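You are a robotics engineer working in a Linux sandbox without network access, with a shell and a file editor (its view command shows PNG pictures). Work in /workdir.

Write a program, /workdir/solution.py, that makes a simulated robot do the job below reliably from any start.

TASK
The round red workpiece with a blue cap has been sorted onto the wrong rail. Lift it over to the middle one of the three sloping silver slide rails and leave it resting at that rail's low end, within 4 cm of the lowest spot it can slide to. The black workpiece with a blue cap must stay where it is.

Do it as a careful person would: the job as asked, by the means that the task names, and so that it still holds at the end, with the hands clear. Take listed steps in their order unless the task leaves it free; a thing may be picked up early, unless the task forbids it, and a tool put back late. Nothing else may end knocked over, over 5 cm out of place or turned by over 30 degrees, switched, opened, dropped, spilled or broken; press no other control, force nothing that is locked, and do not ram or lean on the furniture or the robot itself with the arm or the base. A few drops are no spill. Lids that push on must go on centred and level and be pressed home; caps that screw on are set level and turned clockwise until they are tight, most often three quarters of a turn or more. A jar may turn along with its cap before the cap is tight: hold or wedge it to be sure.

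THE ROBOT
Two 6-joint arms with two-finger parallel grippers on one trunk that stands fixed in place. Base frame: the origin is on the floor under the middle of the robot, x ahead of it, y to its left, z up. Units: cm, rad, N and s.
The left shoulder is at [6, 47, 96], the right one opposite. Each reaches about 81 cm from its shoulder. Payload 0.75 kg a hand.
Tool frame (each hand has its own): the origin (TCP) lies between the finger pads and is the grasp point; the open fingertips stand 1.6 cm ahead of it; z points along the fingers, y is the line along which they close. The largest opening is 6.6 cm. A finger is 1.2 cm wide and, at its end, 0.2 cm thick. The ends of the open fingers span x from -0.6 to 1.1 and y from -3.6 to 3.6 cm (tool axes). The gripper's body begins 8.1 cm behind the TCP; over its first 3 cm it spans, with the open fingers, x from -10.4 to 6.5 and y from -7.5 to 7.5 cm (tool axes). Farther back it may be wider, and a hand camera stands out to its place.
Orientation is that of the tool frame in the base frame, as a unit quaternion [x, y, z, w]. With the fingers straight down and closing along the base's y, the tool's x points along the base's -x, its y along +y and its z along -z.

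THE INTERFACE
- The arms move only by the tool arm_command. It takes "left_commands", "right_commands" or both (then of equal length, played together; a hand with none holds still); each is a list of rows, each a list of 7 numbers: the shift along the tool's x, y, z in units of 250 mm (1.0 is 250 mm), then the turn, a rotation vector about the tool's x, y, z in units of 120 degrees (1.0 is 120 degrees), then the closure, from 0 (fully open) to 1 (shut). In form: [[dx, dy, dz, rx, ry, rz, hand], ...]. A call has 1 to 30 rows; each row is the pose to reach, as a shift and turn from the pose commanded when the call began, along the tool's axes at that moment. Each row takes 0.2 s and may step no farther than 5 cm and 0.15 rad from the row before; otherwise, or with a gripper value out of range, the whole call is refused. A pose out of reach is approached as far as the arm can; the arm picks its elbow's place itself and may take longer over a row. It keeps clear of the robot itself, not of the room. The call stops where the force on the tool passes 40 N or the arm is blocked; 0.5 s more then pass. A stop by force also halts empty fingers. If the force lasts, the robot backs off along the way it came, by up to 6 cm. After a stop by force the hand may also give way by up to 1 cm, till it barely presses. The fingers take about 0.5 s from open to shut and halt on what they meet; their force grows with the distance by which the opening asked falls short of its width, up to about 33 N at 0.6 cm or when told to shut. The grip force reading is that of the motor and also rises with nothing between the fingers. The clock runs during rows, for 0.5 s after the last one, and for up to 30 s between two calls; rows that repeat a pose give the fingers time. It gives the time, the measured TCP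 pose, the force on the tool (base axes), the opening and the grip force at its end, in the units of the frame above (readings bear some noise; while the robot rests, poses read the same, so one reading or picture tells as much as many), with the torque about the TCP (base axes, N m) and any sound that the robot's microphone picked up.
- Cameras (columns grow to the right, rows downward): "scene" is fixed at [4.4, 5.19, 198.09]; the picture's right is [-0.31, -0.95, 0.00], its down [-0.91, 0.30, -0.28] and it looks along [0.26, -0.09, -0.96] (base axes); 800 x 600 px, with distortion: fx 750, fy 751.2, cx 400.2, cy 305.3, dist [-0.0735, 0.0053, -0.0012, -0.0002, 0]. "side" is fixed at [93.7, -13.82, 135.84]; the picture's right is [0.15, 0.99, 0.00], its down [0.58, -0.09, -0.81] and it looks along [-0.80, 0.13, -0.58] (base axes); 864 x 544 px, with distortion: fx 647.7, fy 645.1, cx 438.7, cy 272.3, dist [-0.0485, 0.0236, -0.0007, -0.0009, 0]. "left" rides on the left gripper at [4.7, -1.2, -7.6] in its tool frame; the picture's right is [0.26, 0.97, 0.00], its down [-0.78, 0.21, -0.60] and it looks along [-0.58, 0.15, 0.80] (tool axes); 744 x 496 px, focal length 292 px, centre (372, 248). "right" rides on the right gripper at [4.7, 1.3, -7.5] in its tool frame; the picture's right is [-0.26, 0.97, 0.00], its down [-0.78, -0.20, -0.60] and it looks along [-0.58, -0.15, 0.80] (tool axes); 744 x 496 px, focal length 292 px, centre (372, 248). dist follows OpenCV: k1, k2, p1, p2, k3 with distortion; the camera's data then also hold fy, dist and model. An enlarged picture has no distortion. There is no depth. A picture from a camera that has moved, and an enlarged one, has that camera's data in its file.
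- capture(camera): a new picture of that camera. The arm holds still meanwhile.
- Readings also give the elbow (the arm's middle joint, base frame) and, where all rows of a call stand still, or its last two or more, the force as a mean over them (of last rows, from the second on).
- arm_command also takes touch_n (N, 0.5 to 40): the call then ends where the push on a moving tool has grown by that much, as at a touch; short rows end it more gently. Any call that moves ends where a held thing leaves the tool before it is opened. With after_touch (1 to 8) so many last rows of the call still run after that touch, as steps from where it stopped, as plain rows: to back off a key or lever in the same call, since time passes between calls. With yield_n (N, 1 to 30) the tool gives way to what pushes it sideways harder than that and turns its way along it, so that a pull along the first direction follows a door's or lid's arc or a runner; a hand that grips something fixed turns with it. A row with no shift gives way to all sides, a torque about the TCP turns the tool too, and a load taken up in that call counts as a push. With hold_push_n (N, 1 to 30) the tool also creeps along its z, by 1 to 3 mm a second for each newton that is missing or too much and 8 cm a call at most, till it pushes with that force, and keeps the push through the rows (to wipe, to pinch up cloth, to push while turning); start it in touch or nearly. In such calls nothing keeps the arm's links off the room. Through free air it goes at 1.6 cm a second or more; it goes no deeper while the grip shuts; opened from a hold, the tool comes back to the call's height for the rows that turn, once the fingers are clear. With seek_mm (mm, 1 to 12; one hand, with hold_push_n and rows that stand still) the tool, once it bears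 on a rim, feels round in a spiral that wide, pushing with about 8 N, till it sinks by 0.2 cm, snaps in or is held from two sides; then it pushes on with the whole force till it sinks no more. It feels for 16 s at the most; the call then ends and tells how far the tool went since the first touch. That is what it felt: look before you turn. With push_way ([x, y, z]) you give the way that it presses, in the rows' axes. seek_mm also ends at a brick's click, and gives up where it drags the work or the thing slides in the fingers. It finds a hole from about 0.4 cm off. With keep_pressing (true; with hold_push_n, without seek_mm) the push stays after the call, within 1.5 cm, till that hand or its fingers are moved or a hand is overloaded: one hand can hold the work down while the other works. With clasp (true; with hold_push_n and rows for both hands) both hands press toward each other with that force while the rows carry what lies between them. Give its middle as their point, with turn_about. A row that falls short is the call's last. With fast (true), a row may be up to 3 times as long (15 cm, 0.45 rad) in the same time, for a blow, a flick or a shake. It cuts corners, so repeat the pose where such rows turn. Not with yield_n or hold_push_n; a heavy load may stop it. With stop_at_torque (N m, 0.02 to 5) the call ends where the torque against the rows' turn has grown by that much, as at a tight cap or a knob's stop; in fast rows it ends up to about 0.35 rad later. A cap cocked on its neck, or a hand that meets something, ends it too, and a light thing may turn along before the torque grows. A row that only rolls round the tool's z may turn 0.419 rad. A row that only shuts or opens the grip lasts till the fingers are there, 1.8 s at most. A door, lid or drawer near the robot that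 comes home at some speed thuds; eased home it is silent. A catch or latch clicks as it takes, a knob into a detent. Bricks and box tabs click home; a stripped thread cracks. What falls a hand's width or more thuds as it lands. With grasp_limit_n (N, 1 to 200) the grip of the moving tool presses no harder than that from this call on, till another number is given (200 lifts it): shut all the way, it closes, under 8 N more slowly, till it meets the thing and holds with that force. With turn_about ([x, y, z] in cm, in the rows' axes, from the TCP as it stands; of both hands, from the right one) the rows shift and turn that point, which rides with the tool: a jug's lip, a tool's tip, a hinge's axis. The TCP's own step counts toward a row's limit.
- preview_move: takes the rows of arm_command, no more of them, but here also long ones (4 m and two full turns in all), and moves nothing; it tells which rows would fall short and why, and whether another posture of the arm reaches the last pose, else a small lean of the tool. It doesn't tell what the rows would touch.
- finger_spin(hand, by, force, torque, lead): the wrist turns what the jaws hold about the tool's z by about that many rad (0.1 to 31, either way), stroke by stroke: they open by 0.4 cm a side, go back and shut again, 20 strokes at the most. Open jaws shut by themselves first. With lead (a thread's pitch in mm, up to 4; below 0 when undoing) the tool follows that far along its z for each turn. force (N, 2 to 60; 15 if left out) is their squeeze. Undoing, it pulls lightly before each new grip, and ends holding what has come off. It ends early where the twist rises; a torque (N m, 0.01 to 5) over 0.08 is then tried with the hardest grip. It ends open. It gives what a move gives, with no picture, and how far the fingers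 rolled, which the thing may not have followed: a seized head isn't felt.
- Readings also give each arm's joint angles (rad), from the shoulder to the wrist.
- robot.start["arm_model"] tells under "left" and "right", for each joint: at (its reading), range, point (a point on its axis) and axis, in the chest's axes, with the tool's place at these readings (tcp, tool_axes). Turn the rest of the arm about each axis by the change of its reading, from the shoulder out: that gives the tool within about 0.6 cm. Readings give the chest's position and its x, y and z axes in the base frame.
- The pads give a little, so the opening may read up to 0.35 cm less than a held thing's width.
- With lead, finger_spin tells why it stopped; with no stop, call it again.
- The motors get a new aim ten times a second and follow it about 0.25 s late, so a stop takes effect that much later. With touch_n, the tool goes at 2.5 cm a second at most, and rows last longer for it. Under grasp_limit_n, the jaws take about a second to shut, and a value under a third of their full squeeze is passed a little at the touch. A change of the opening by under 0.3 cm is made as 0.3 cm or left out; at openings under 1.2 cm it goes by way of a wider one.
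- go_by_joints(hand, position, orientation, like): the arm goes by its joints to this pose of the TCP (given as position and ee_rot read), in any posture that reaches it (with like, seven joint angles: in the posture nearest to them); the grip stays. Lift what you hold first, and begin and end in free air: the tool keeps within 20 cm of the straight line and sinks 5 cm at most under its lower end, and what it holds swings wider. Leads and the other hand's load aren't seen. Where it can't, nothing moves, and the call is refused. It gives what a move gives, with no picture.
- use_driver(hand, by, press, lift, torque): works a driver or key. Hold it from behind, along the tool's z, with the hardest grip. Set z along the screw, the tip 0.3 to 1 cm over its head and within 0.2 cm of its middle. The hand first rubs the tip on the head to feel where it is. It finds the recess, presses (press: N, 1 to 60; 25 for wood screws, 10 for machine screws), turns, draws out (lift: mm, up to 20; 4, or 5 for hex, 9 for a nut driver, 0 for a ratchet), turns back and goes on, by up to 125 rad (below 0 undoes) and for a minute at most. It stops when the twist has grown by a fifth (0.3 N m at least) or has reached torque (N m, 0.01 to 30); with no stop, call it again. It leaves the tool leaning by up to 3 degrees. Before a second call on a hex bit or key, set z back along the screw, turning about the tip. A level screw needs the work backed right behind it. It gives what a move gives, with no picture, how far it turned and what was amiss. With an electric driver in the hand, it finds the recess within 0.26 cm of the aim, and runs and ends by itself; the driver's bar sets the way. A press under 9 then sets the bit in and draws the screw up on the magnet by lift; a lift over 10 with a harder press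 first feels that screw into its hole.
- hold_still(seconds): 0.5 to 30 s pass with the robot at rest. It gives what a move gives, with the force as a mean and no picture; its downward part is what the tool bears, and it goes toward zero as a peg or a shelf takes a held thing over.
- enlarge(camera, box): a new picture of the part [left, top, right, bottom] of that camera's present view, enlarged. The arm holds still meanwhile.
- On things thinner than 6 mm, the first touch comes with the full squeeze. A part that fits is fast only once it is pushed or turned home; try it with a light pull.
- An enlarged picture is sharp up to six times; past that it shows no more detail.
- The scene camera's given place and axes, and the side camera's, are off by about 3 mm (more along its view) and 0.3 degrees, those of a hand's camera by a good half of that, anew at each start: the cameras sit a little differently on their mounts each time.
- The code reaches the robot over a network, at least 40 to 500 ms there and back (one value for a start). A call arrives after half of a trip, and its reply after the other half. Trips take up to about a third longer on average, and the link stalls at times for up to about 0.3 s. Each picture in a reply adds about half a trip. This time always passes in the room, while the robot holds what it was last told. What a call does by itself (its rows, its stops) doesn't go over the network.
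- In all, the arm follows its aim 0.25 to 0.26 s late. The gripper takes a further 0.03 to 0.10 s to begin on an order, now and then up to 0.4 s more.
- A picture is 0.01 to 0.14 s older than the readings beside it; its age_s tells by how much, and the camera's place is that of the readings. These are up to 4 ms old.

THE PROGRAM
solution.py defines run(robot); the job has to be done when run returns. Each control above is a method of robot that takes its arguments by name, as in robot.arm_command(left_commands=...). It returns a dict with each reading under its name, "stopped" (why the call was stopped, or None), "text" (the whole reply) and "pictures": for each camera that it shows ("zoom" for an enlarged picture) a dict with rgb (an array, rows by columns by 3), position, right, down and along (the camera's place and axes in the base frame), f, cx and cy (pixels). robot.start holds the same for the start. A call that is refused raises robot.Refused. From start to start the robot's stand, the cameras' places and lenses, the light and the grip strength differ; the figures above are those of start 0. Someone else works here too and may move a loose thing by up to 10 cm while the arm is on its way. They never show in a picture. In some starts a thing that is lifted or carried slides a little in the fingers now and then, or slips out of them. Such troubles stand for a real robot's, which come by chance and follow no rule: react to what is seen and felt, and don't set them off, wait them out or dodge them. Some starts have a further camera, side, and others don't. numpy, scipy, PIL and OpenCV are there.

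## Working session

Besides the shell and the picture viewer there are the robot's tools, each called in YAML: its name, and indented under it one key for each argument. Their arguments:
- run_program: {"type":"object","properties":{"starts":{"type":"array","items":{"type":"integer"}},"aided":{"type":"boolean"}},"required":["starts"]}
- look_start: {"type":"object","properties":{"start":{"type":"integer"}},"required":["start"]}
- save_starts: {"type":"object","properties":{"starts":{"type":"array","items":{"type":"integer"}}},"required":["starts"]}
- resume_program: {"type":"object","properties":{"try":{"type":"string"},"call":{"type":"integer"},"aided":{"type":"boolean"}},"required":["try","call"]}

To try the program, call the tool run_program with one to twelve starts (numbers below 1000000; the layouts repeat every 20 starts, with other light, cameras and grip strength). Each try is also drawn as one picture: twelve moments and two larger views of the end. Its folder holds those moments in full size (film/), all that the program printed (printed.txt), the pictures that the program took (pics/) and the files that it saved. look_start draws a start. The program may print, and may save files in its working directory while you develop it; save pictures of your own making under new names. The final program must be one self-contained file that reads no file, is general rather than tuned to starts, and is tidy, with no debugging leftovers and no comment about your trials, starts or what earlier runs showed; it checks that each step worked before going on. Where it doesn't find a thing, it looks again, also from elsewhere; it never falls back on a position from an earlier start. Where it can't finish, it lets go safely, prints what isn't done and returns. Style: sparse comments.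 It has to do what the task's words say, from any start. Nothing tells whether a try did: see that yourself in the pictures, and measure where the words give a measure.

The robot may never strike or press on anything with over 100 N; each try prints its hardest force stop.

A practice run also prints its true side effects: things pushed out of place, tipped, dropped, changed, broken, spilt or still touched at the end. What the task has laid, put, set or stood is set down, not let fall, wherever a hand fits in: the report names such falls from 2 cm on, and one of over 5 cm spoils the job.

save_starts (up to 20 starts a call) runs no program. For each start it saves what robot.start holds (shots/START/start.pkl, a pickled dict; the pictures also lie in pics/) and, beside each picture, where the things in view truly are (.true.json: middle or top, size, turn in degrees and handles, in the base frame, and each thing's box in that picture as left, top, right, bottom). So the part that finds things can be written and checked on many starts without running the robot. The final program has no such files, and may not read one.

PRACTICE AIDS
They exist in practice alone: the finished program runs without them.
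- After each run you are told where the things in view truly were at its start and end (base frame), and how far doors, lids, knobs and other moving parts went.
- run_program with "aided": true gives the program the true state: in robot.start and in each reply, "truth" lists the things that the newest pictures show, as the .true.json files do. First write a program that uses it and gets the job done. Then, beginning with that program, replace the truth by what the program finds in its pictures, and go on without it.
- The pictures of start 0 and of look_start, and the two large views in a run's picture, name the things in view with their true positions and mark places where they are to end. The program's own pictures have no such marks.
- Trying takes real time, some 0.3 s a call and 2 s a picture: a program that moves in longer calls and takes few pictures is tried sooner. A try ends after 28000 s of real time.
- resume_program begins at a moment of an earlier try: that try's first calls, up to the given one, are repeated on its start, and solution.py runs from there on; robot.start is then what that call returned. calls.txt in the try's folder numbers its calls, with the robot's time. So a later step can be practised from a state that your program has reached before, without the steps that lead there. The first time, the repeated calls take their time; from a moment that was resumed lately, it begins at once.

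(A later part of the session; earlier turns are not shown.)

```bash
cd /workdir && ls && ls dev && cat dev/build.sh && wc -l dev/see.py dev/act.py && cat dev/see.py
```

```text
__pycache__
dev
pics
runs
shots
solution.py
start0
act.py
act_v1.py
act_v2.py
base.py
build.sh
drop.py
exp1.py
hyst.py
keep.pkl
lag.py
m.jpg
m.png
m0.jpg
m1.jpg
m2.jpg
m3.jpg
meas.py
mkdrop.py
mont.py
rect.py
replay.py
see.py
see_v1.py
sim.py
t1.py
t10.py
t11.py
t12.py
t13.py
t14.py
t2.py
t3.py
t4.py
t5.py
t6.py
t7.py
t8.py
t9.py
tail.py
#!/bin/bash
cd /workdir; cat dev/see.py dev/act.py ${@:-dev/tail.py} > solution.py; python3 -m py_compile solution.py && echo built
  348 dev/see.py
  366 dev/act.py
  714 total
import cv2
import numpy as np
from scipy.ndimage import map_coordinates
from scipy.spatial.transform import Rotation

# Part sizes in cm. Rail frame: origin on the middle rail's floor at its low
# end, x up the slope, y across the rails, z out of the floor.
SLOPE = np.radians(21)
RAIL_PITCH, RAIL_HALF, RAIL_LENGTH, WALL = 7.63, 2.78, 24.0, 1.35
RADIUS, BODY, HEIGHT, CHAMFER = 1.95, 2.5, 3.5, 0.12
LOWEST = 2.15
BLUE, RED = 0.16, 0.12
FINGERTIP = 1.6


def pose(rotation=np.eye(3), position=(0, 0, 0)):
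    frame = np.eye(4)
    frame[:3, :3], frame[:3, 3] = rotation, position
    return frame


def turn(vector):
    return Rotation.from_rotvec(vector).as_matrix()


def turn_of(rotation):
    return Rotation.from_matrix(rotation).as_rotvec()


def apply(frame, points):
    return np.asarray(points, float) @ frame[:3, :3].T + frame[:3, 3]


def unit(vector):
    return vector / np.linalg.norm(vector, axis=-1, keepdims=True)


inv = np.linalg.inv


def sample(image, pixels):
    order = 0 if image.dtype == bool else 1
    return map_coordinates(image, [pixels[..., 1], pixels[..., 0]], order=order, mode='nearest')


class View:
    """An undistorted picture with its camera."""

    def __init__(self, picture):
        self.focal = np.array([picture['f'], picture.get('fy', picture['f'])], float)
        self.centre = np.array([picture['cx'], picture['cy']], float) - 0.5
        axes = np.column_stack([picture[k] for k in ('right', 'down', 'along')])
        self.frame = pose(Rotation.from_matrix(axes).as_matrix(), picture['position'])
        self.matrix = np.array([[self.focal[0], 0, self.centre[0]], [0, self.focal[1], self.centre[1]], [0, 0, 1]])
        rgb = np.ascontiguousarray(picture['rgb'], np.uint8)
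        if picture.get('dist') is not None:
            rgb = cv2.undistort(rgb, self.matrix, np.array(picture['dist'], float))
        self.rgb = rgb.astype(np.float32)
        self.shade = np.log(self.rgb.mean(2) + 20)
        self.free = np.zeros(rgb.shape[:2], np.uint8)
        self.free[3:-3, 3:-3] = 1
        self.between_fingers = lambda points: False
        r, g, b = cv2.split(cv2.GaussianBlur(self.rgb, (0, 0), 0.8))
        self.blue = (b - r) / (b + r + 20)
        self.red = (r - np.maximum(g, b)) / (r + g + 20)
        self.tints = [cv2.GaussianBlur(tint, (0, 0), 0.6) for tint in (b - r, r - g)]

    def pixel(self, points):
        return points[..., :2] / np.maximum(points[..., 2:], 0.5) * self.focal + self.centre

    def ray(self, pixels):
        flat = (np.asarray(pixels, float) - self.centre) / self.focal
        return unit(np.concatenate([flat, np.ones(flat.shape[:-1] + (1,))], -1))

    def cover(self, points, margin=0):
        """The mask of a convex body given by its points, `margin` px wider all round."""
        hull = cv2.convexHull(self.pixel(points).clip(-5000, 5000).round().astype(np.int32))
        mask = cv2.fillConvexPoly(np.zeros_like(self.free), hull, 1)
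        return (cv2.polylines(mask, [hull], True, 1, 2 * margin) if margin else mask) > 0

    def grey(self):
        """1 where neither a finger nor anything blue hides the rails."""
        blue = cv2.dilate((self.blue > BLUE).astype(np.uint8), np.ones((9, 9), np.uint8))
        return (self.free > blue).astype(np.float32)


def rail_outline():
    """Points on the rails' outer top edges, with the edges' directions and outward normals."""
    rows = []
    for middle in (-RAIL_PITCH, 0, RAIL_PITCH):
        for side in (-1, 1):
            for x in np.geomspace(8.3, 7 + RAIL_LENGTH, 32) - 8:
                rows.append([x, middle + side * RAIL_HALF, WALL, 1, 0, 0, 0, side, 0])
        for y in np.linspace(-2.4, 2.4, 18):
            rows.append([0, middle + y, WALL - 0.05, 0, 1, 0, -1, 0, 0])
    return np.split(np.array(rows), 3, axis=1)


EDGE_POINTS, EDGE_ALONG, EDGE_OUT = rail_outline()
END_EDGE = EDGE_ALONG[:, 1] > 0
EDGE_GLOW = 0.6  # px by which blur widens the thin bright wall tops


def edge_pixels(view, rails):
    at = view.pixel(apply(rails, EDGE_POINTS))
    along = view.pixel(apply(rails, EDGE_POINTS + 0.1 * EDGE_ALONG)) - at
    out = view.pixel(apply(rails, EDGE_POINTS + 0.1 * EDGE_OUT)) - at
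    normal = unit(along[:, ::-1] * [1, -1] + 1e-9)
    normal *= np.sign((normal * out).sum(1, keepdims=True))
    return at + EDGE_GLOW * normal, normal


def gradients(view, blur):
    shade, grey = cv2.GaussianBlur(view.shade, (0, 0), blur), view.grey()
    return [cv2.Sobel(shade, cv2.CV_32F, dx, 1 - dx, ksize=1) * blur * grey for dx in (1, 0)] + [grey]


def darkening(gradient, pixels, normal):
    return -(sample(gradient[0], pixels) * normal[..., 0] + sample(gradient[1], pixels) * normal[..., 1])


def snap_rails(view, rails, gradient, reaches):
    """Pulls the outline onto bright-to-dark edges. Gives the pose, the share of the
    visible outline that lies on such an edge, and the number of points on the end plates."""
    for reach in reaches:
        at, normal = edge_pixels(view, rails)
        steps = np.arange(-reach, reach + 0.1, 0.5)
        fall = darkening(gradient, at[:, None] + steps[:, None] * normal[:, None], normal[:, None])
        peak = np.zeros(fall.shape, bool)
        peak[:, 1:-1] = (fall[:, 1:-1] > fall[:, :-2]) & (fall[:, 1:-1] >= fall[:, 2:])
        merit = peak * np.tanh(fall / 0.25) * np.exp(-0.7 * (steps / reach) ** 2)
        best = merit.argmax(1).clip(1, len(steps) - 2)
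        rows = np.arange(len(at))
        a, b, c = (fall[rows, best + k] for k in (-1, 0, 1))
        offset = steps[best] + 0.25 * np.clip((a - c) / (a - 2 * b + c - 1e-9), -1, 1)
        visible = sample(gradient[2], at) > 0.99
        found = visible & (merit[rows, best] > 0.08)
        if found.sum() < 30:
            return rails, 0.0, 0
        basis = np.vstack([np.zeros(6), np.diag([1e-4] * 3 + [1e-3] * 3)])
        moved = np.array([view.pixel(apply(rails @ pose(turn(k[:3]), k[3:]), EDGE_POINTS)) for k in basis])
        slope = (((moved[1:] - moved[0]) * normal).sum(2) / basis[1:].sum(1)[:, None]).T[found]
        step = np.zeros(6)
        for _ in range(5):
            weight = 1 / (1 + ((offset[found] - slope @ step) / (0.25 * reach)) ** 2) ** 2
            lhs = slope.T @ (slope * weight[:, None]) + np.diag([3e3] * 3 + [2.0] * 3)
            step = np.linalg.solve(lhs, slope.T @ (weight * offset[found]))
        rails = rails @ pose(turn(step[:3]), step[3:])
    on_edge = found & (np.abs(offset) < 1.0)
    return rails, on_edge.sum() / max(visible.sum(), 70), int((on_edge & END_EDGE).sum())


def grid(*axes):
    return np.stack(np.meshgrid(*axes), -1).reshape(-1, len(axes))


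SWING = 0.012 * np.arange(-14, 15)
SWINGS = np.array([pose(rotation) for rotation in turn(grid(SWING, SWING, SWING[::2]))])
SHIFTS = np.array([pose(position=p) for p in grid(*(0.15 * np.arange(-n, n + 1) for n in (10, 10, 3)))])


def fit_rails(view, guess, wide):
    """The rails' pose in the camera's frame and the share of their outline that fits.
    The guess may be off by 1.5 cm or, with `wide`, by ten degrees of view."""
    guesses = SWINGS @ guess if wide else guess @ SHIFTS
    coarse, fine = gradients(view, 2.5), gradients(view, 1.0)
    pixels = view.pixel(np.einsum('nij,pj->npi', guesses[:, :3, :3], EDGE_POINTS[::2]) + guesses[:, None, :3, 3])
    score = np.tanh(darkening(coarse, pixels, edge_pixels(view, guess)[1][::2]) / 0.2).sum(1)
    starts = [guess]
    for _ in range(8 if wide else 3):
        best = score.argmax()
        starts.append(guesses[best])
        score[np.linalg.norm(pixels - pixels[best], axis=2).mean(1) < (9 if wide else 5)] = -np.inf
    reaches = (12, 9, 7) * wide + (6, 4, 3, 3, 2, 2)
    return max((snap_rails(view, start, fine, reaches) for start in starts), key=lambda fit: fit[1] + 0.004 * fit[2])


def search_rails(view):
    """Looks for the three rails anywhere within reach: bright bands that are plain along
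    their length, with darker gaps. Gives a score and their pose in the base frame."""
    cell = 0.25
    smooth, to_camera = cv2.GaussianBlur(view.shade, (0, 0), 0.9), inv(view.frame)
    middles = (-RAIL_PITCH, 0, RAIL_PITCH)

    def band(image, start, end, width, places):
        size = max(1, round(width / cell)) | 1, max(1, round((end - start) / cell))
        mean = cv2.blur(image, size, anchor=(size[0] // 2, 0))
        mean = np.roll(mean, -round(start / cell), 0)
        return sum(np.roll(mean, -round(y / cell), 1) for y in places) / len(places)

    def best_in(frame, low, high):
        shape = np.round((np.array(high) - low) / cell).astype(int)
        plane = np.array([[0, cell, low[0]], [cell, 0, low[1]], [0, 0, WALL], [0, 0, 1]])
        warp = view.matrix @ (to_camera @ frame)[:3] @ plane
        flat = cv2.warpPerspective(smooth, warp, (int(shape[1]), int(shape[0])), borderMode=cv2.BORDER_REPLICATE,
                                   flags=cv2.INTER_LINEAR | cv2.WARP_INVERSE_MAP)
        across, up = (cv2.Sobel(flat, cv2.CV_32F, dx, 1 - dx, ksize=1) for dx in (1, 0))
        sides, marks = np.tanh(across / 0.15), np.tanh((up / 0.15) ** 2)
        score = 0.5 * (band(sides, 0, RAIL_LENGTH, 0, [y - RAIL_HALF for y in middles])
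                       - band(sides, 0, RAIL_LENGTH, 0, [y + RAIL_HALF for y in middles]))
        gaps = (-RAIL_PITCH / 2, RAIL_PITCH / 2)
        bright = band(flat, 1, RAIL_LENGTH, 4.5, middles) - band(flat, 1, RAIL_LENGTH, 1.5, gaps)
        score += 0.7 * np.tanh(bright / 0.5)
        score += band(marks, 1, RAIL_LENGTH, 1.5, gaps) - 3 * band(marks, 1.8, RAIL_LENGTH + 0.2, 4.5, middles)
        score += 0.1 * band(marks, -0.5, 0.25, 4.5, middles)
        score += 0.1 * band(marks, RAIL_LENGTH + 0.25, RAIL_LENGTH + 1.25, 4.5, middles)
        score = score[:-round((RAIL_LENGTH + 1.5) / cell)]
        i, j = np.unravel_index(score.argmax(), score.shape)
        return float(score[i, j]), frame @ pose(position=[low[0] + i * cell, low[1] + j * cell, 0])

    def sloped(yaw, position):
        return pose(turn([0, 0, np.radians(yaw)]) @ turn([0, -SLOPE, 0]), position)

    rough = max((best_in(sloped(yaw, [0, 0, height]), (15, -50), (105, 50)) + (yaw,)
                 for yaw in range(-24, 25, 3) for height in range(45, 86, 2)), key=lambda item: item[0])
    return max((best_in(sloped(rough[2] + yaw, apply(rough[1], [0, 0, rise])), (-6, -18), (34, 18))
                for yaw in np.arange(-2, 2.1, 0.5) for rise in np.arange(-3, 3.1, 0.5)), key=lambda item: item[0])


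def finger_corners(opening, side, back):
    """A finger's outline as the hand camera sees it, from its tip to `back` cm behind (tool frame)."""
    y = side * opening / 2
    tip = np.array([[0.94, y, FINGERTIP], [-0.09, y, FINGERTIP]])
    root = tip + back * np.array([[0.17, side * 0.535, -1], [-0.18, 0, -1]])
    return np.array([root[0], tip[0], tip[1], root[1]])


def fit_mount(views, tool, opening):
    """Corrects the tool's pose in the hand camera's frame by the outline of the open fingers."""
    points, along = [], []
    for side in (-1, 1):
        corners = finger_corners(opening, side, 2.6)
        for a, b, count in zip(corners, corners[1:], (14, 8, 14)):
            points += [a + t * (b - a) for t in np.linspace(0.12, 0.88, count)]
            along += [side * unit(b - a)] * count
    points, view = np.array(points), views[0]

    def pixels(shift):
        return view.pixel(apply(tool, points + shift))

    normal = unit(pixels(0.05 * np.array(along)) - pixels(0))[:, ::-1] * [1, -1]
    slopes = [gradients(v, 1.2) for v in views]
    best = np.zeros(3)
    for step, count in ((0.06, 10), (0.015, 5)):
        shifts = best + grid(*[step * np.arange(-count, count + 1)] * 3)
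        at = pixels(shifts[:, None])
        score = np.mean([np.tanh(darkening(g, at, normal) / 0.6).mean(1) for g in slopes], 0)
        best = shifts[(score - 0.05 * (shifts ** 2).sum(1)).argmax()]
    return tool @ pose(position=best)


def hide_fingers(view, tool, opening):
    for side in (-1, 1):
        view.free[view.cover(apply(tool, finger_corners(opening, side, 7.5)), 6)] = 0
    view.between_fingers = lambda points: np.abs(apply(inv(tool), points)[:, 1]) < opening / 2 + 0.3


def rings(*radius_and_height):
    angle = np.linspace(0, 2 * np.pi, 180, endpoint=False)
    return np.vstack([np.column_stack([r * np.cos(angle), r * np.sin(angle), np.full(180, h)])
                      for r, h in radius_and_height])


# Workpiece frame: origin in the middle of its foot, z toward the cap.
CAP_POINTS = rings((RADIUS - CHAMFER, HEIGHT), (RADIUS, HEIGHT - CHAMFER), (RADIUS, BODY))
BODY_POINTS = rings((RADIUS, BODY), (RADIUS, 0))
COMPASS = rings((1, 0))[::2, :2]


def piece_edges(view, piece, reach):
    """Silhouette points of cap and body with their outward directions, the distance from
    each to the edge of its colour (nan where there is none), and which are the cap's."""
    steps, rows = np.arange(-reach, reach + 0.1, 0.25), []
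    cap_in_front = inv(piece)[2, 3] > BODY
    for is_cap, points, tint, strong in ((True, CAP_POINTS, view.tints[0], view.blue > BLUE),
                                         (False, BODY_POINTS, view.tints[1], view.red > RED)):
        rim = points[(view.pixel(apply(piece, points)) @ COMPASS.T).argmax(0)]
        at = view.pixel(apply(piece, rim))
        line = at[:, None] + steps[:, None] * COMPASS[:, None]
        fall = sample(tint, line - 0.75 * COMPASS[:, None]) - sample(tint, line + 0.75 * COMPASS[:, None])
        offset = steps[fall.argmax(1)]
        edge = at + offset[:, None] * COMPASS
        found = (fall.max(1) > 5) & sample(strong, edge - 2.5 * COMPASS)
        shown = sample(view.free > 0, at) | view.between_fingers(apply(piece, rim))
        shown &= (rim[:, 2] != BODY) | (is_cap == cap_in_front)
        rows.append(np.column_stack([rim, COMPASS, np.where(found, offset, np.nan), [is_cap] * len(rim)])[shown])
    rows = np.vstack(rows)
    return rows[:, :3], rows[:, 3:5], rows[:, 5], rows[:, 6] > 0


def fit_piece(view, piece, stiffness=300):
    """Pulls the workpiece's silhouette onto the edges of its blue and its red; `stiffness` holds
    its axis to the guess. Gives its pose in the camera's frame and the share of the outline that fits."""
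    basis = np.diag([1e-4] * 2 + [1e-3] * 3)
    top, leaning = pose(position=[0, 0, HEIGHT]), np.zeros(2)

    def moved(step):
        return piece @ top @ pose(turn([*step[:2], 0]), step[2:]) @ inv(top)

    for reach in (12, 9, 7, 5, 3, 2, 2):
        rim, out, offset, is_cap = piece_edges(view, piece, reach)
        trust, found = np.where(is_cap, 1.0, 0.1), ~np.isnan(offset)
        if found.sum() < 30:
            return piece, 0.0
        at = view.pixel(apply(piece, rim))
        slope = np.array([((view.pixel(apply(moved(k), rim)) - at) * out).sum(1) / k.sum() for k in basis]).T[found]
        prior, step = np.diag([stiffness] * 2 + [0.1] * 3), np.zeros(5)
        for scale in (2, 1, 0.5, 0.3, 0.3):
            weight = trust[found] / (1 + ((offset[found] - slope @ step) / (scale * reach)) ** 2) ** 2
            step = np.linalg.solve(slope.T @ (slope * weight[:, None]) + prior,
                                   slope.T @ (weight * offset[found]) - prior @ np.r_[leaning, 0, 0, 0])
        piece, leaning = moved(step), leaning + step[:2]
    return piece, float(trust[np.abs(offset) < 1.0].sum() / max(trust.sum(), 60))


def standing(axis, position):
    """A pose with its z along `axis`."""
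    return pose(Rotation.align_vectors([axis], [[0, 0, 1]])[0].as_matrix(), position)


def looks_red(view, piece):
    """Whether the body shows red next to the cap."""
    band = view.cover(apply(piece, rings((RADIUS, BODY), (RADIUS, WALL))))
    shown = band & ~view.cover(apply(piece, CAP_POINTS), 1) & (view.free > 0)
    return shown.sum() >= 15 and np.percentile(view.red[shown], 65) > RED


def find_pieces(view, upright):
    """Poses (camera frame) of the things with a round blue cap and red beside it,
    in any attitude. Where the picture leaves the axis open, it is taken as `upright`."""
    blue = cv2.morphologyEx((view.blue > BLUE).astype(np.uint8), cv2.MORPH_OPEN, np.ones((5, 5), np.uint8))
    red = view.ray(np.argwhere(view.red > 1.3 * RED)[:, ::-1])
    for contour in cv2.findContours(blue, cv2.RETR_EXTERNAL, cv2.CHAIN_APPROX_NONE)[0]:
        if cv2.contourArea(contour) < 300:
            continue
        rays = view.ray(contour[:, 0])
        middle = unit(rays.mean(0))
        size = np.percentile(np.arccos((rays @ middle).clip(-1, 1)), 85)
        beside = red[red @ middle > np.cos(1.9 * size)]
        if len(beside) < 15:
            continue
        away = unit(np.cross(middle, np.cross(middle, beside.mean(0))))
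        axes = [upright] + [np.sin(tilt) * away - np.cos(tilt) * middle for tilt in np.radians(np.arange(15, 125, 15))]
        centre = middle * RADIUS / np.tan(size)
        fits = [fit_piece(view, standing(axis, centre - (HEIGHT - 0.5) * axis)) for axis in axes]
        piece, share = max(fits, key=lambda fit: fit[1] + 0.08 * (fit is fits[0]))
        if share > 0.5 and looks_red(view, piece):
            yield piece, share
```

```bash
cd /workdir && cat dev/act.py && cat dev/tail.py
```

```text
class Unfinished(Exception):
    pass


class Arm:
    """Straight moves that first take up the slack which friction leaves in the three big joints."""
    GIVE = np.array([4.0, 7.0, 3.6]) * 1e-3  # rad per N m

    def __init__(self, robot, hand):
        self.robot, self.hand, self.reading = robot, hand, robot.start
        self.model = robot.start['arm_model'][hand]
        self.joints = [j for j, axis in enumerate(self.model['axis']) if np.any(axis)]
        self.friction = np.array([[0.4, 4.0, 2.4], [-0.4, -2.2, -1.9]])  # N m, turning back and forth
        self.closure = 0.0

    @property
    def tool(self):
        return pose(Rotation.from_quat(self.reading[self.hand + '_ee_rot']).as_matrix(),
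                    self.reading[self.hand + '_position'])

    @property
    def angles(self):
        return np.array(self.reading[self.hand + '_joint angles'])[self.joints]

    @property
    def opening(self):
        return self.reading[self.hand + '_gripper_width']

    @property
    def squeeze(self):
        return self.reading[self.hand + '_finger_force']

    def state(self):
        """The Jacobian and the torques on the three big joints."""
        frame, axes, points = np.eye(4), np.zeros((6, 3)), np.zeros((6, 3))
        for k, (j, angle) in enumerate(zip(self.joints, self.angles)):
            axes[k], points[k] = frame[:3, :3] @ self.model['axis'][j], apply(frame, self.model['point'][j])
            rotation = turn(axes[k] * (angle - self.model['at'][j]))
            frame = pose(rotation, points[k] - rotation @ points[k]) @ frame
        jacobian = np.hstack([np.cross(axes, apply(frame, self.model['tcp']) - points), axes]).T
        return jacobian, np.cross(axes[:3], points[4] - points[:3]) @ self.reading[self.hand + '_force'] / 100

    def send(self, twists):
        rows = [[*map(float, t[:3] / 25), *map(float, t[3:] / np.radians(120)), self.closure] for t in twists]
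        self.reading = self.robot.arm_command(**{self.hand + '_commands': rows})
        if self.reading['stopped'] or self.reading.get('sound'): print('  STOP', self.reading['stopped'], self.reading.get('sound'))  # dbg
        return not self.reading['stopped']

    def move(self, goal, pace=3.0):
        """Goes to a pose, `pace` cm a row. False if the move was stopped."""
        tool, before, (jacobian, load) = self.tool, self.angles[:3], self.state()
        twist = np.r_[goal[:3, 3] - tool[:3, 3], turn_of(goal[:3, :3] @ tool[:3, :3].T)]
        wanted = np.linalg.lstsq(jacobian, twist, rcond=1e-5)[0][:3]
        slack = (load - self.friction[(wanted > 0).astype(int), range(3)]) * np.sign(wanted)
        taken = (np.abs(wanted) > [0.002, 0.002, 0.005]) & (slack > 0.2 * (self.friction[0] - self.friction[1]))
        lead = jacobian[:, :3] @ (taken * np.sign(wanted) * np.minimum(slack * self.GIVE, 0.055))
        count = int(np.ceil(max(np.linalg.norm(twist[:3]) / pace, np.linalg.norm(twist[3:]) / 0.1, 1)))
        shares = np.arange(0 if np.linalg.norm(lead[:3]) > 0.5 else 1, min(count, 28) + 2).clip(0, count) / count
        axes = turn(jacobian[3:, :3] @ (-load * self.GIVE)) @ tool[:3, :3]
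        if not self.send([((lead + share * twist).reshape(2, 3) @ axes).ravel() for share in shares]):
            return False
        moved, load = self.angles[:3] - before, self.state()[1]
        for j in np.flatnonzero(np.abs(moved) > 0.05):
            self.friction[int(moved[j] > 0), j] += 0.4 * (load[j] - self.friction[int(moved[j] > 0), j])
        print('    mv', wanted * 1000, moved * 1000, taken * 1, load, self.reading[self.hand + '_force'])  # dbg
        return shares[-1] == 1 or self.move(goal, pace)

    def grip(self, closure):
        self.closure = closure
        self.send([np.zeros(6)] * 2)


# Tool axes in the rail frame: fingers square to the rails' floor, closing across the rails.
SQUARE = np.diag([-1.0, 1.0, -1.0])
TIPS = grid([-0.6, 1.1], [-3.6, 3.6], [FINGERTIP])
PAD = np.array([0.3, 0, 1.05])  # where the pads take the workpiece's axis, tool frame
CARRY_HEIGHT = WALL + 1.5
WIDE_OPEN = 6.3
FOOT, TOP = rings((RADIUS, 0)), rings((RADIUS, HEIGHT))
SURVEY_SPOTS = ((-3.5, 4, 12), (-3.5, -4, 12), (-8, 2, 16), (6, 4, 15), (-6, 12, 16))


def headroom(tool):
    """How far the open fingertips stand above the rails' walls."""
    x, y, z = apply(tool, TIPS).T
    over = (x > -0.8) & (np.abs(y) < RAIL_PITCH + RAIL_HALF + 0.8)
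    return z[over].min(initial=50) - WALL


def extent(piece):
    """The workpiece's front edge, with room to rock onto its foot, its middle across the rails and its lowest point."""
    foot, top = apply(piece, FOOT), apply(piece, TOP)
    x, y, z = np.vstack([foot, top]).T
    return np.array([min(x.min(), foot[:, 0].max() - 2 * RADIUS - piece[0, 2]), y.mean(), z.min()])


def nearest_lane(y):
    return RAIL_PITCH * np.clip(round(y / RAIL_PITCH), -1, 1)


def grip_pose(piece, axes, margin):
    grip = pose(axes, apply(piece, [0, 0, 2.1]) - axes @ PAD)
    return grip @ pose(position=[0, 0, min(headroom(grip) - margin, 0)])


def grip_axes(piece):
    """Tool axes that close square to the workpiece's axis; as far as the wrist turns, the cap leans to the tool's -x."""
    x, y, _ = piece[:3, 2]
    yaw = np.arctan2(y, x) * (abs(y) > 0.22)
    return turn([0, 0, yaw if abs(yaw) < 1.9 else yaw + np.pi]) @ SQUARE


class Job:
    """Poses are in the rail frame unless named otherwise; `rails` ties it to the arm's readings."""

    def __init__(self, robot):
        self.robot = robot
        self.arms = {hand: Arm(robot, hand) for hand in ('left', 'right')}
        self.arm = self.rails = self.in_camera = self.view = self.held = None
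        self.open_views = []
        self.margin = 0.3
        self.regrips = 2

    @property
    def tool(self):
        return inv(self.rails) @ self.arm.tool

    def picture(self, camera):
        return self.robot.capture(camera=camera)['pictures'][camera]

    def travel(self, goal, arm=None):
        if not (arm or self.arm).move(goal):
            raise Unfinished('the arm met something on its way')

    def withdraw(self, height):
        for _ in range(3):
            rise = height - self.tool[2, 3]
            if rise < 0.5 or self.arm.move(self.arm.tool @ pose(position=[0, 0, -rise])):
                return
        raise Unfinished('the hand could not draw back')

    def park(self, arm):
        shoulder = np.array(arm.model['point'][1]) + self.robot.start['chest position']
        self.travel(pose(SQUARE, shoulder * [1, 0.55, 1] + [20, 0, 14]), arm)

    def prepare(self):
        """Finds the rails with the fixed cameras, chooses the nearer arm and parks the other."""
        for arm in self.arms.values():
            rise = self.robot.start['chest position'][2] + 12 - arm.tool[2, 3]
            if rise > 1:
                self.travel(pose(position=[0, 0, rise]) @ arm.tool, arm)
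        cameras = [name for name in ('scene', 'side') if name in self.robot.start['pictures']]
        for _ in range(2):
            for camera in cameras:
                score, self.rails = search_rails(View(self.picture(camera)))
                print('rails', camera, round(score, 2), self.rails[:3, 3])  # dbg
                if score > 1.15:
                    near, far = ('left', 'right') if self.rails[1, 3] > 0 else ('right', 'left')
                    self.arm = self.arms[near]
                    self.park(self.arms[far])
                    return
            for arm in self.arms.values():
                self.park(arm)
        raise Unfinished('the slide rails were not found')

    def look(self, leeway=2.5):
        """Takes a hand picture and corrects the rails' pose by up to `leeway` cm. False if they did not show."""
        arm = self.arm
        picture = self.picture(arm.hand)
        if arm.opening > WIDE_OPEN and len(self.open_views) < 4:
            self.open_views.append(View(picture))
            nominal = inv(View(self.robot.start['pictures'][arm.hand]).frame) @ Arm(self.robot, arm.hand).tool
            self.in_camera = fit_mount(self.open_views, nominal, arm.opening)
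        self.view = View(picture)
        hide_fingers(self.view, self.in_camera, arm.opening)
        guess, best, best_share = self.in_camera @ inv(self.tool), None, 0.5
        for wide in (False, True):
            rails, share, ends = fit_rails(self.view, guess, wide)
            if ends < 6:  # only the end plates tell the place along the rails
                rails = rails @ pose(position=[(inv(rails) @ guess)[0, 3], 0, 0])
            change = inv(guess) @ rails; self.dbg = share, ends, change  # dbg
            print('  look wide %d share %.2f ends %d' % (wide, share, ends), 'change', change[:3, 3], np.degrees(turn_of(change[:3, :3])), 'tool', (inv(rails) @ self.in_camera)[:3, 3], np.degrees(turn_of((inv(rails) @ self.in_camera)[:3, :3] @ SQUARE)))  # dbg
            if share > best_share and np.linalg.norm(rails[:3, 3] - guess[:3, 3]) < leeway:
                best, best_share = rails, share
            if best_share > 0.72 and leeway < 3:
                break
        if best is not None:
            self.rails = arm.tool @ inv(self.in_camera) @ best
        else: print('  LOOK REJECTED')  # dbg
        return best is not None

    def locate(self, last=None):
        """The red workpiece's pose in the last picture, or None. Its red is hard to
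        tell from above, so it is followed by its outline from its `last` pose."""
        camera = self.tool @ inv(self.in_camera)
        fits = [] if last is None else [fit_piece(self.view, inv(camera) @ last)]
        if not fits or fits[0][1] < 0.7:
            fits += find_pieces(self.view, camera[2, :3])
        fits = [(camera @ piece, share) for piece, share in fits if share > 0.5]
        for piece, share in fits: print('  piece', piece[:3, 3], piece[:3, 2], round(share, 2))  # dbg
        fits = [fit for fit in fits if np.linalg.norm(fit[0][:3, 3]) < 28 and fit[0][2, 3] < 6]
        return max(fits, key=lambda fit: fit[1])[0] if fits else None

    def find_rails(self):
        for y in (0, 5, -5):
            self.travel(self.rails @ pose(SQUARE, [LOWEST, y, 24]))
            if self.look(leeway=6.5):
                return
        raise Unfinished('the hand camera did not find the slide rails')

    def survey(self):
        """Looks from one place after another until the rails and the red workpiece show."""
        for spot in SURVEY_SPOTS:
            self.travel(self.rails @ pose(SQUARE, spot))
            piece = self.locate() if self.look() else None
            if piece is not None:
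                return piece
        raise Unfinished('the red workpiece was not found')

    def pick(self, piece):
        """Comes down on the workpiece in ever shorter steps and grips it. False if that failed."""
        axes, height = grip_axes(piece), 7.0
        for _ in range(14):
            above = grip_pose(piece, axes, self.margin) @ pose(position=[0, 0, -height])
            if not self.arm.move(self.rails @ above, 0.5 + height / 2):
                return False
            self.look()
            piece = self.locate(piece)
            if piece is None:
                return False
            x, y, z = (inv(grip_pose(piece, axes, self.margin)) @ self.tool)[:3, 3]
            aside = max(abs(x), abs(y)) / 0.45
            print('pick', round(height, 2), np.array([x, y, -z]))  # dbg
            if aside < 1 and -0.28 < z < 0.17:
                break
            if aside > 2 - 0.3 * z:
                height = max(-z, 3.0)
            elif z > -0.28:
                height = 1.5
            else:
                height = max(-0.45 * z - 0.45, 0.0)
        else:
            return False
        self.held = inv(self.tool) @ piece
        self.arm.grip(1.0)
        print('grip', self.arm.opening, self.arm.reading['right_finger_force'])  # dbg
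        if self.arm.opening > 2 * RADIUS + 0.6:  # the fingertips caught the walls
            self.margin += 0.15
        return self.holding()

    def holding(self):
        return self.arm.squeeze > 5 and abs(self.arm.opening - 2 * RADIUS) < 0.6

    def inspect(self):
        """Looks how the held workpiece sits in the fingers, where it may have sunk or swung."""
        self.look()
        guesses = [self.held] + [pose(turn([0, swing, 0]), PAD + [0, 0, sink]) @ pose(position=-PAD) @ self.held
                                 for sink in (0, 0.8) for swing in (-0.4, 0, 0.4)]
        best_share = 0.5
        for guess in guesses:
            piece, share = fit_piece(self.view, self.in_camera @ guess)
            if share > best_share:
                self.held, best_share = inv(self.in_camera) @ piece, share
            if share > 0.7:
                break
        print('  held', self.held[:3, 3], self.held[:3, 2], round(best_share, 2), self.arm.opening)  # dbg

    def level_axes(self):
        """Tool axes that bring the held workpiece's foot as flat to the floor as the arm may lean.
        One that leans far toward the robot is laid across the rail, from where a new grip stands it up."""
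        x, _, z = SQUARE @ self.held[:3, 2]
        tilt = np.arctan2(x, z)
        if tilt < -0.6:
            return turn([0, 0, np.pi / 2]) @ SQUARE
        return turn([0, -np.clip(tilt, -0.2, 0.5) * (abs(tilt) > 0.2), 0]) @ SQUARE

    def bring(self, axes, place):
        """Moves the held workpiece so that its `extent` is `place`, the fingertips staying above the walls."""
        goal = pose(axes, place - extent(pose(axes) @ self.held))
        goal[2, 3] -= min(headroom(goal) - 0.15, 0)
        return self.arm.move(self.rails @ goal, 0.4 + 0.6 * max(place[2], 0))

    def carry(self):
        """Takes the held workpiece over to the middle rail and lowers it to the floor, just short
        of the end plate. If it sags in the fingers before the crossing, it is put back for a new grip."""
        lane, last = 0.0, np.inf
        for _ in range(16):
            self.inspect()
            front, y, low = extent(self.tool @ self.held)
            sagged = apply(self.held, [0, 0, HEIGHT])[2] > 0.9 and self.held[2, 2] < -0.6
            if sagged and self.regrips and lane == 0 and abs(y) > RAIL_PITCH - 1:
                lane, self.regrips = nearest_lane(y), self.regrips - 1
                print('REGRIP')  # dbg
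            axes = self.level_axes()
            aligned = (abs(y - lane) < (1.0 if low < WALL - 0.4 else 0.3 + 0.35 * max(low - WALL, 0))
                       and 0.2 < front < 2.3 + 0.4 * low and np.linalg.norm(turn_of(axes.T @ self.tool[:3, :3])) < 0.3)
            print('carry low %.2f y %.2f front %.2f room %.2f' % (low, y, front, headroom(self.tool)), aligned)  # dbg
            if not aligned and low < WALL + 0.6:
                axes, place = self.tool[:3, :3], [front + np.clip(2 - front, 0, 2) * (front > -2), y, CARRY_HEIGHT]
            elif not aligned:
                place = [2, lane, CARRY_HEIGHT]
            elif low < 0.2 or headroom(self.tool) < 0.25 or last - 0.08 < low < 0.6:
                return
            else:
                height = WALL + 0.4 if low > WALL + 0.9 else max(0.45 * low - 0.35, -0.08)
                place = [1.1 + 0.3 * height, lane, height]
            last = low
            if not self.bring(axes, place):
                self.withdraw(self.tool[2, 3] + 1.5)
            if not self.holding():
                print('LOST', self.arm.opening)  # dbg
                return
        self.put_down()

    def put_down(self):
        """Lowers the held workpiece into the nearest rail without looking."""
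        lane = nearest_lane(extent(self.tool @ self.held)[1])
        for height in (CARRY_HEIGHT, 0.3):
            self.bring(self.level_axes(), [2, lane, height])

    def release(self):
        """Opens the fingers and draws back; between the walls they open only part of the way at first."""
        if headroom(self.tool) > 0.1:
            self.arm.grip(0.0)
        if self.arm.opening < WIDE_OPEN:
            print('NARROW', self.arm.opening, headroom(self.tool))  # dbg
            self.arm.grip(0.3)
            self.withdraw(self.tool[2, 3] + 1.5)
            self.arm.grip(0.0)
        self.withdraw(10)

    def sort(self):
        self.prepare()
        self.find_rails()
        for attempts_left in range(8, -1, -1):
            piece = self.survey()
            front, y, low = extent(piece)
            if -0.7 < front < 2.5 and abs(y) < 1.2 and abs(low) < 0.8 and piece[2, 2] > 0.97:
                return
            if attempts_left:
                if self.pick(piece):
                    self.carry()
                self.release()
        raise Unfinished('the red workpiece does not stand at the low end of the middle rail')

    def clear_hand(self):
        if self.in_camera is not None:
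            if self.holding():
                self.put_down()
            self.release()
            self.withdraw(22)


def run(robot):
    job = Job(robot)
    try:
        job.sort()
        print('The red workpiece rests at the low end of the middle rail.')
    except (Unfinished, robot.Refused) as reason:
        print(f'Not done: {reason}.')
    try:
        job.clear_hand()
    except (Unfinished, robot.Refused) as reason:
        print(f'The hand is not clear: {reason}.')


import pickle
np.set_printoptions(precision=2, suppress=True, linewidth=200)
_run = run


class _Spy:
    def __init__(self, robot):
        self.robot, self.start, self.Refused = robot, robot.start, robot.Refused
        self.log = [('start', {}, robot.start)]

    def __getattr__(self, name):
        def call(**kw):
            r = getattr(self.robot, name)(**kw)
            self.log.append((name, kw, r))
            if name == 'capture':
                print('  #%d' % (len(self.log) - 1), [(t['centre'], t['tilt']) for t in r.get('truth', []) if t['name'] == 'capped workpiece'])
            return r
        return call


def run(robot):
    import sys, io, contextlib
    spy, buf = _Spy(robot), io.StringIO()
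    try:
        with contextlib.redirect_stdout(buf):
            _run(spy)
    finally:
        for name, kw, r in spy.log:
            for p in r.get('pictures', {}).values():
                p['rgb'] = cv2.imencode('.jpg', p['rgb'], [1, 97, cv2.IMWRITE_JPEG_SAMPLING_FACTOR, cv2.IMWRITE_JPEG_SAMPLING_FACTOR_444])[1]
        pickle.dump(spy.log, open('log.pkl', 'wb'))
        text = buf.getvalue()
        open('out.txt', 'w').write(text)
        print([l for l in text.splitlines() if l.startswith(('Not', 'The'))][0][:60], {k: text.count(k) for k in ('STOP', 'LOST', 'REGRIP', 'REJECTED', 'NARROW', 'grip ', 'pick ', 'carry ') if k in text})
```

```bash
cd /workdir && ls runs | tail -20 && ls runs/013_start24 && cat runs/013_start24/out.txt | cut -c1-260
```

```text
011_start4
011_start5
011_start6
012_start0
012_start1
012_start2
012_start4
012_start5
013_start21
013_start22
013_start23
013_start24
013_start25
013_start26
013_start27
013_start28
013_start29
013_start30
013_start31
013_start32
calls.txt
film
film.png
log.pkl
out.txt
pics
printed.txt
solution.py
    mv [  0.     7.41 -82.19] [  0.  13. -89.] [0 1 1] [ 0.11 -1.74  1.96] [-9.6, 16.4, -9.8]
  #2 [([47.8, -0.6, 81.3], 21), ([50.0, 29.0, 79.7], 0)]
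rails scene 1.67 [46.8 -8.  79.9]
    mv [-158.58 -628.63  868.66] [-256. -527.  550.] [1 1 1] [ 0.44  3.04 -1.04] [8.1, -10.5, 5.4]
    mv [ 108.24  243.33 -108.09] [  87.  288. -156.] [1 1 1] [-0.13 -1.93  1.83] [-11.0, -16.3, -6.5]
  #5 [([47.8, -0.6, 81.3], 21)]
  look wide 0 share 0.30 ends 19 change [-1.41  1.24  0.02] [-0.29  0.8  -1.11] tool [ 3.22 -1.25 23.84] [ 0.01 -0.42  1.51]
  look wide 1 share 0.82 ends 52 change [-1.91  1.63  0.3 ] [ 2.08  1.13 -5.19] tool [ 3.65 -0.38 23.63] [-2.38 -0.76  5.59]
    mv [ 92.34  92.57 284.44] [ 88. 186. 122.] [1 0 1] [-0.15 -2.19 -2.05] [2.8, 4.3, 5.6]
  #7 [([47.8, -0.6, 81.3], 21), ([50.0, 29.0, 79.7], 0)]
  look wide 0 share 0.86 ends 51 change [-0.42 -1.34 -0.51] [ 0.09  0.54 -0.94] tool [-3.03  5.63 12.48] [-0.21 -0.76  0.88]
  piece [2.11 7.57 0.06] [ 0.02 -0.    1.  ] 0.88
    mv [ -94.7   155.24 -270.82] [ -88.  187. -338.] [1 0 1] [-0.06 -1.66  2.05] [-15.3, -22.2, -3.2]
  #9 [([47.8, -0.6, 81.3], 21), ([50.0, 29.0, 79.7], 0)]
  look wide 0 share 0.88 ends 51 change [0.12 0.42 0.03] [ 0.19 -0.16  0.46] tool [ 2.38  7.25 10.28] [ 0.07  0.33 -0.63]
  piece [ 2.16  7.65 -0.06] [ 0.03 -0.02  1.  ] 0.8
pick 7.0 [ 0.14 -0.35  7.03]
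    mv [-16.56  91.71 -35.13] [-17. 103. -61.] [1 0 0] [ 0.44 -2.99  1.05] [-16.1, -21.0, 1.2]
  #11 [([47.8, -0.6, 81.3], 21), ([50.0, 29.0, 79.7], 0)]
  look wide 0 share 0.84 ends 43 change [ 0.08 -0.19 -0.04] [ 0.02 -0.09 -0.17] tool [2.47 7.83 5.95] [-0.02  0.44 -0.2 ]
  piece [2.18 7.61 0.02] [-0.01  0.    1.  ] 0.89
pick 2.71 [-0.    0.21  2.7 ]
    mv [-8.24 27.91 10.33] [-7. 37. -6.] [0 0 1] [ 0.36 -2.83 -1.33] [-1.3, -0.7, 4.8]
  #13 [([47.8, -0.6, 81.3], 21), ([50.0, 29.0, 79.7], 0)]
  look wide 0 share 0.83 ends 29 change [ 0.09 -0.09 -0.01] [ 0.2  -0.08  0.08] tool [2.45 7.76 3.95] [-0.45 -0.18  0.24]
  piece [ 2.2   7.6  -0.05] [-0.01  0.01  1.  ] 0.85
pick 0.77 [0.03 0.14 0.7 ]
    mv [-7.05  5.25 11.73] [-9. 10.  6.] [0 0 0] [ 0.71 -2.54 -0.51] [-5.8, -5.7, 3.6]
  #15 [([47.8, -0.6, 81.3], 21), ([50.0, 29.0, 79.7], 0)]
  look wide 0 share 0.84 ends 27 change [ 0.05 -0.03  0.04] [ 0.07 -0.04 -0.15] tool [2.53 7.66 3.17] [-0.22 -0.02  0.1 ]
  piece [ 2.2   7.64 -0.08] [-0.01 -0.    1.  ] 0.82
pick 0.0 [-0.05  0.03 -0.08]
grip 3.9 33.4
  #17 [([47.8, -0.6, 81.3], 21), ([50.0, 29.0, 79.7], 0)]
  look wide 0 share 0.80 ends 26 change [-0.03  0.01 -0.04] [ 0.24 -0.   -0.01] tool [2.49 7.66 3.05] [-0.21  0.12  0.3 ]
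  held [ 0.29 -0.    3.16] [ 0.01 -0.01 -1.  ] 0.89 3.9
carry low -0.14 y 7.62 front 0.22 room 0.11 False
    mv [-12.73 -34.77 -48.6 ] [-10. -10. -75.] [1 1 0] [0.37 4.76 2.7 ] [-2.1, -1.7, -8.7]
  #19 [([48.3, -1.0, 84.0], 20), ([50.0, 29.0, 79.7], 0)]
  look wide 0 share 0.85 ends 34 change [ 0.03 -0.08 -0.35] [-2.85  0.44 -0.  ] tool [3.86 7.32 6.16] [1.77 0.1  0.1 ]
  held [ 0.3  -0.02  3.15] [ 0.01 -0.01 -1.  ] 0.91 3.9
carry low 2.94 y 7.33 front 1.58 room 3.10 False
  STOP stopped in row 6 (right hand): the held thing left the tool; the commanded pose is now the measured one None
    mv [  6.75 -30.43   5.77] [  5. -27.   0.] [0 1 1] [ 0.14  3.94 -0.03] [9.4, 11.0, -4.7]
LOST 0.0
    mv [  8.88 -37.2    3.1 ] [  9. -29.  -2.] [0 0 0] [-0.2   4.51  0.91] [7.2, 7.7, -6.3]
    mv [180.12 -51.75 106.71] [185. -26.  59.] [0 0 1] [-0.56  4.02 -1.09] [11.5, 17.4, -3.1]
  #25 [([26.6, -6.3, 1.2], 0), ([50.0, 29.0, 79.7], 0)]
  look wide 0 share 0.82 ends 37 change [-0.23 -0.14  0.52] [ 2.01 -0.04 -0.33] tool [-3.4   4.42 11.42] [-2.04 -0.06  0.74]
    mv [ -72.62 -292.3   521.55] [ -84. -264.  433.] [1 0 0] [ 0.14  3.19 -1.83] [9.9, 14.6, -2.5]
  #27 [([26.6, -6.3, 1.2], 0), ([50.0, 29.0, 79.7], 0)]
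  look wide 0 share 0.89 ends 39 change [ 0.96 -0.09  0.37] [-0.08 -0.17 -0.43] tool [-4.35 -3.9  12.11] [ 0.28  0.19 -0.03]
    mv [ 166.9    32.96 -161.19] [ 151.   58. -194.] [1 1 1] [-0.49 -1.74  2.29] [-6.7, -15.8, -1.8]
  #29 [([26.6, -6.3, 1.2], 0), ([50.0, 29.0, 79.7], 0)]
  look wide 0 share 0.78 ends 36 change [-0.86 -0.22 -0.65] [ 0.58 -0.09  0.69] tool [-6.91  2.35 16.48] [-0.44  0.06 -0.23]
    mv [-248.62  150.9  -349.39] [-213.  239. -502.] [1 0 0] [ 0.01 -1.78  2.21] [-15.7, -19.5, -5.1]
  #31 [([26.6, -6.3, 1.2], 0)]
  look wide 0 share 0.82 ends 34 change [0.33 1.4  0.43] [ 0.27 -0.22  0.45] tool [ 5.64  2.77 14.5 ] [-0.65  0.16 -1.03]
    mv [279.65  52.64 -32.73] [ 263.  150. -215.] [1 0 0] [-0.49 -2.32  1.58] [-11.2, -27.7, -4.5]
  #33 [([26.6, -6.3, 1.2], 0), ([50.0, 29.0, 79.7], 0)]
  look wide 0 share 0.88 ends 47 change [-1.5  -0.89 -0.64] [0.84 0.41 0.65] tool [-4.38 13.1  16.39] [-0.58 -0.06 -0.45]
Not done: the red workpiece was not found.
    mv [ 29.04 -66.61 -52.24] [  35.  -35. -110.] [0 1 1] [-0.63  4.81  2.77] [0.4, -2.1, -9.5]
```

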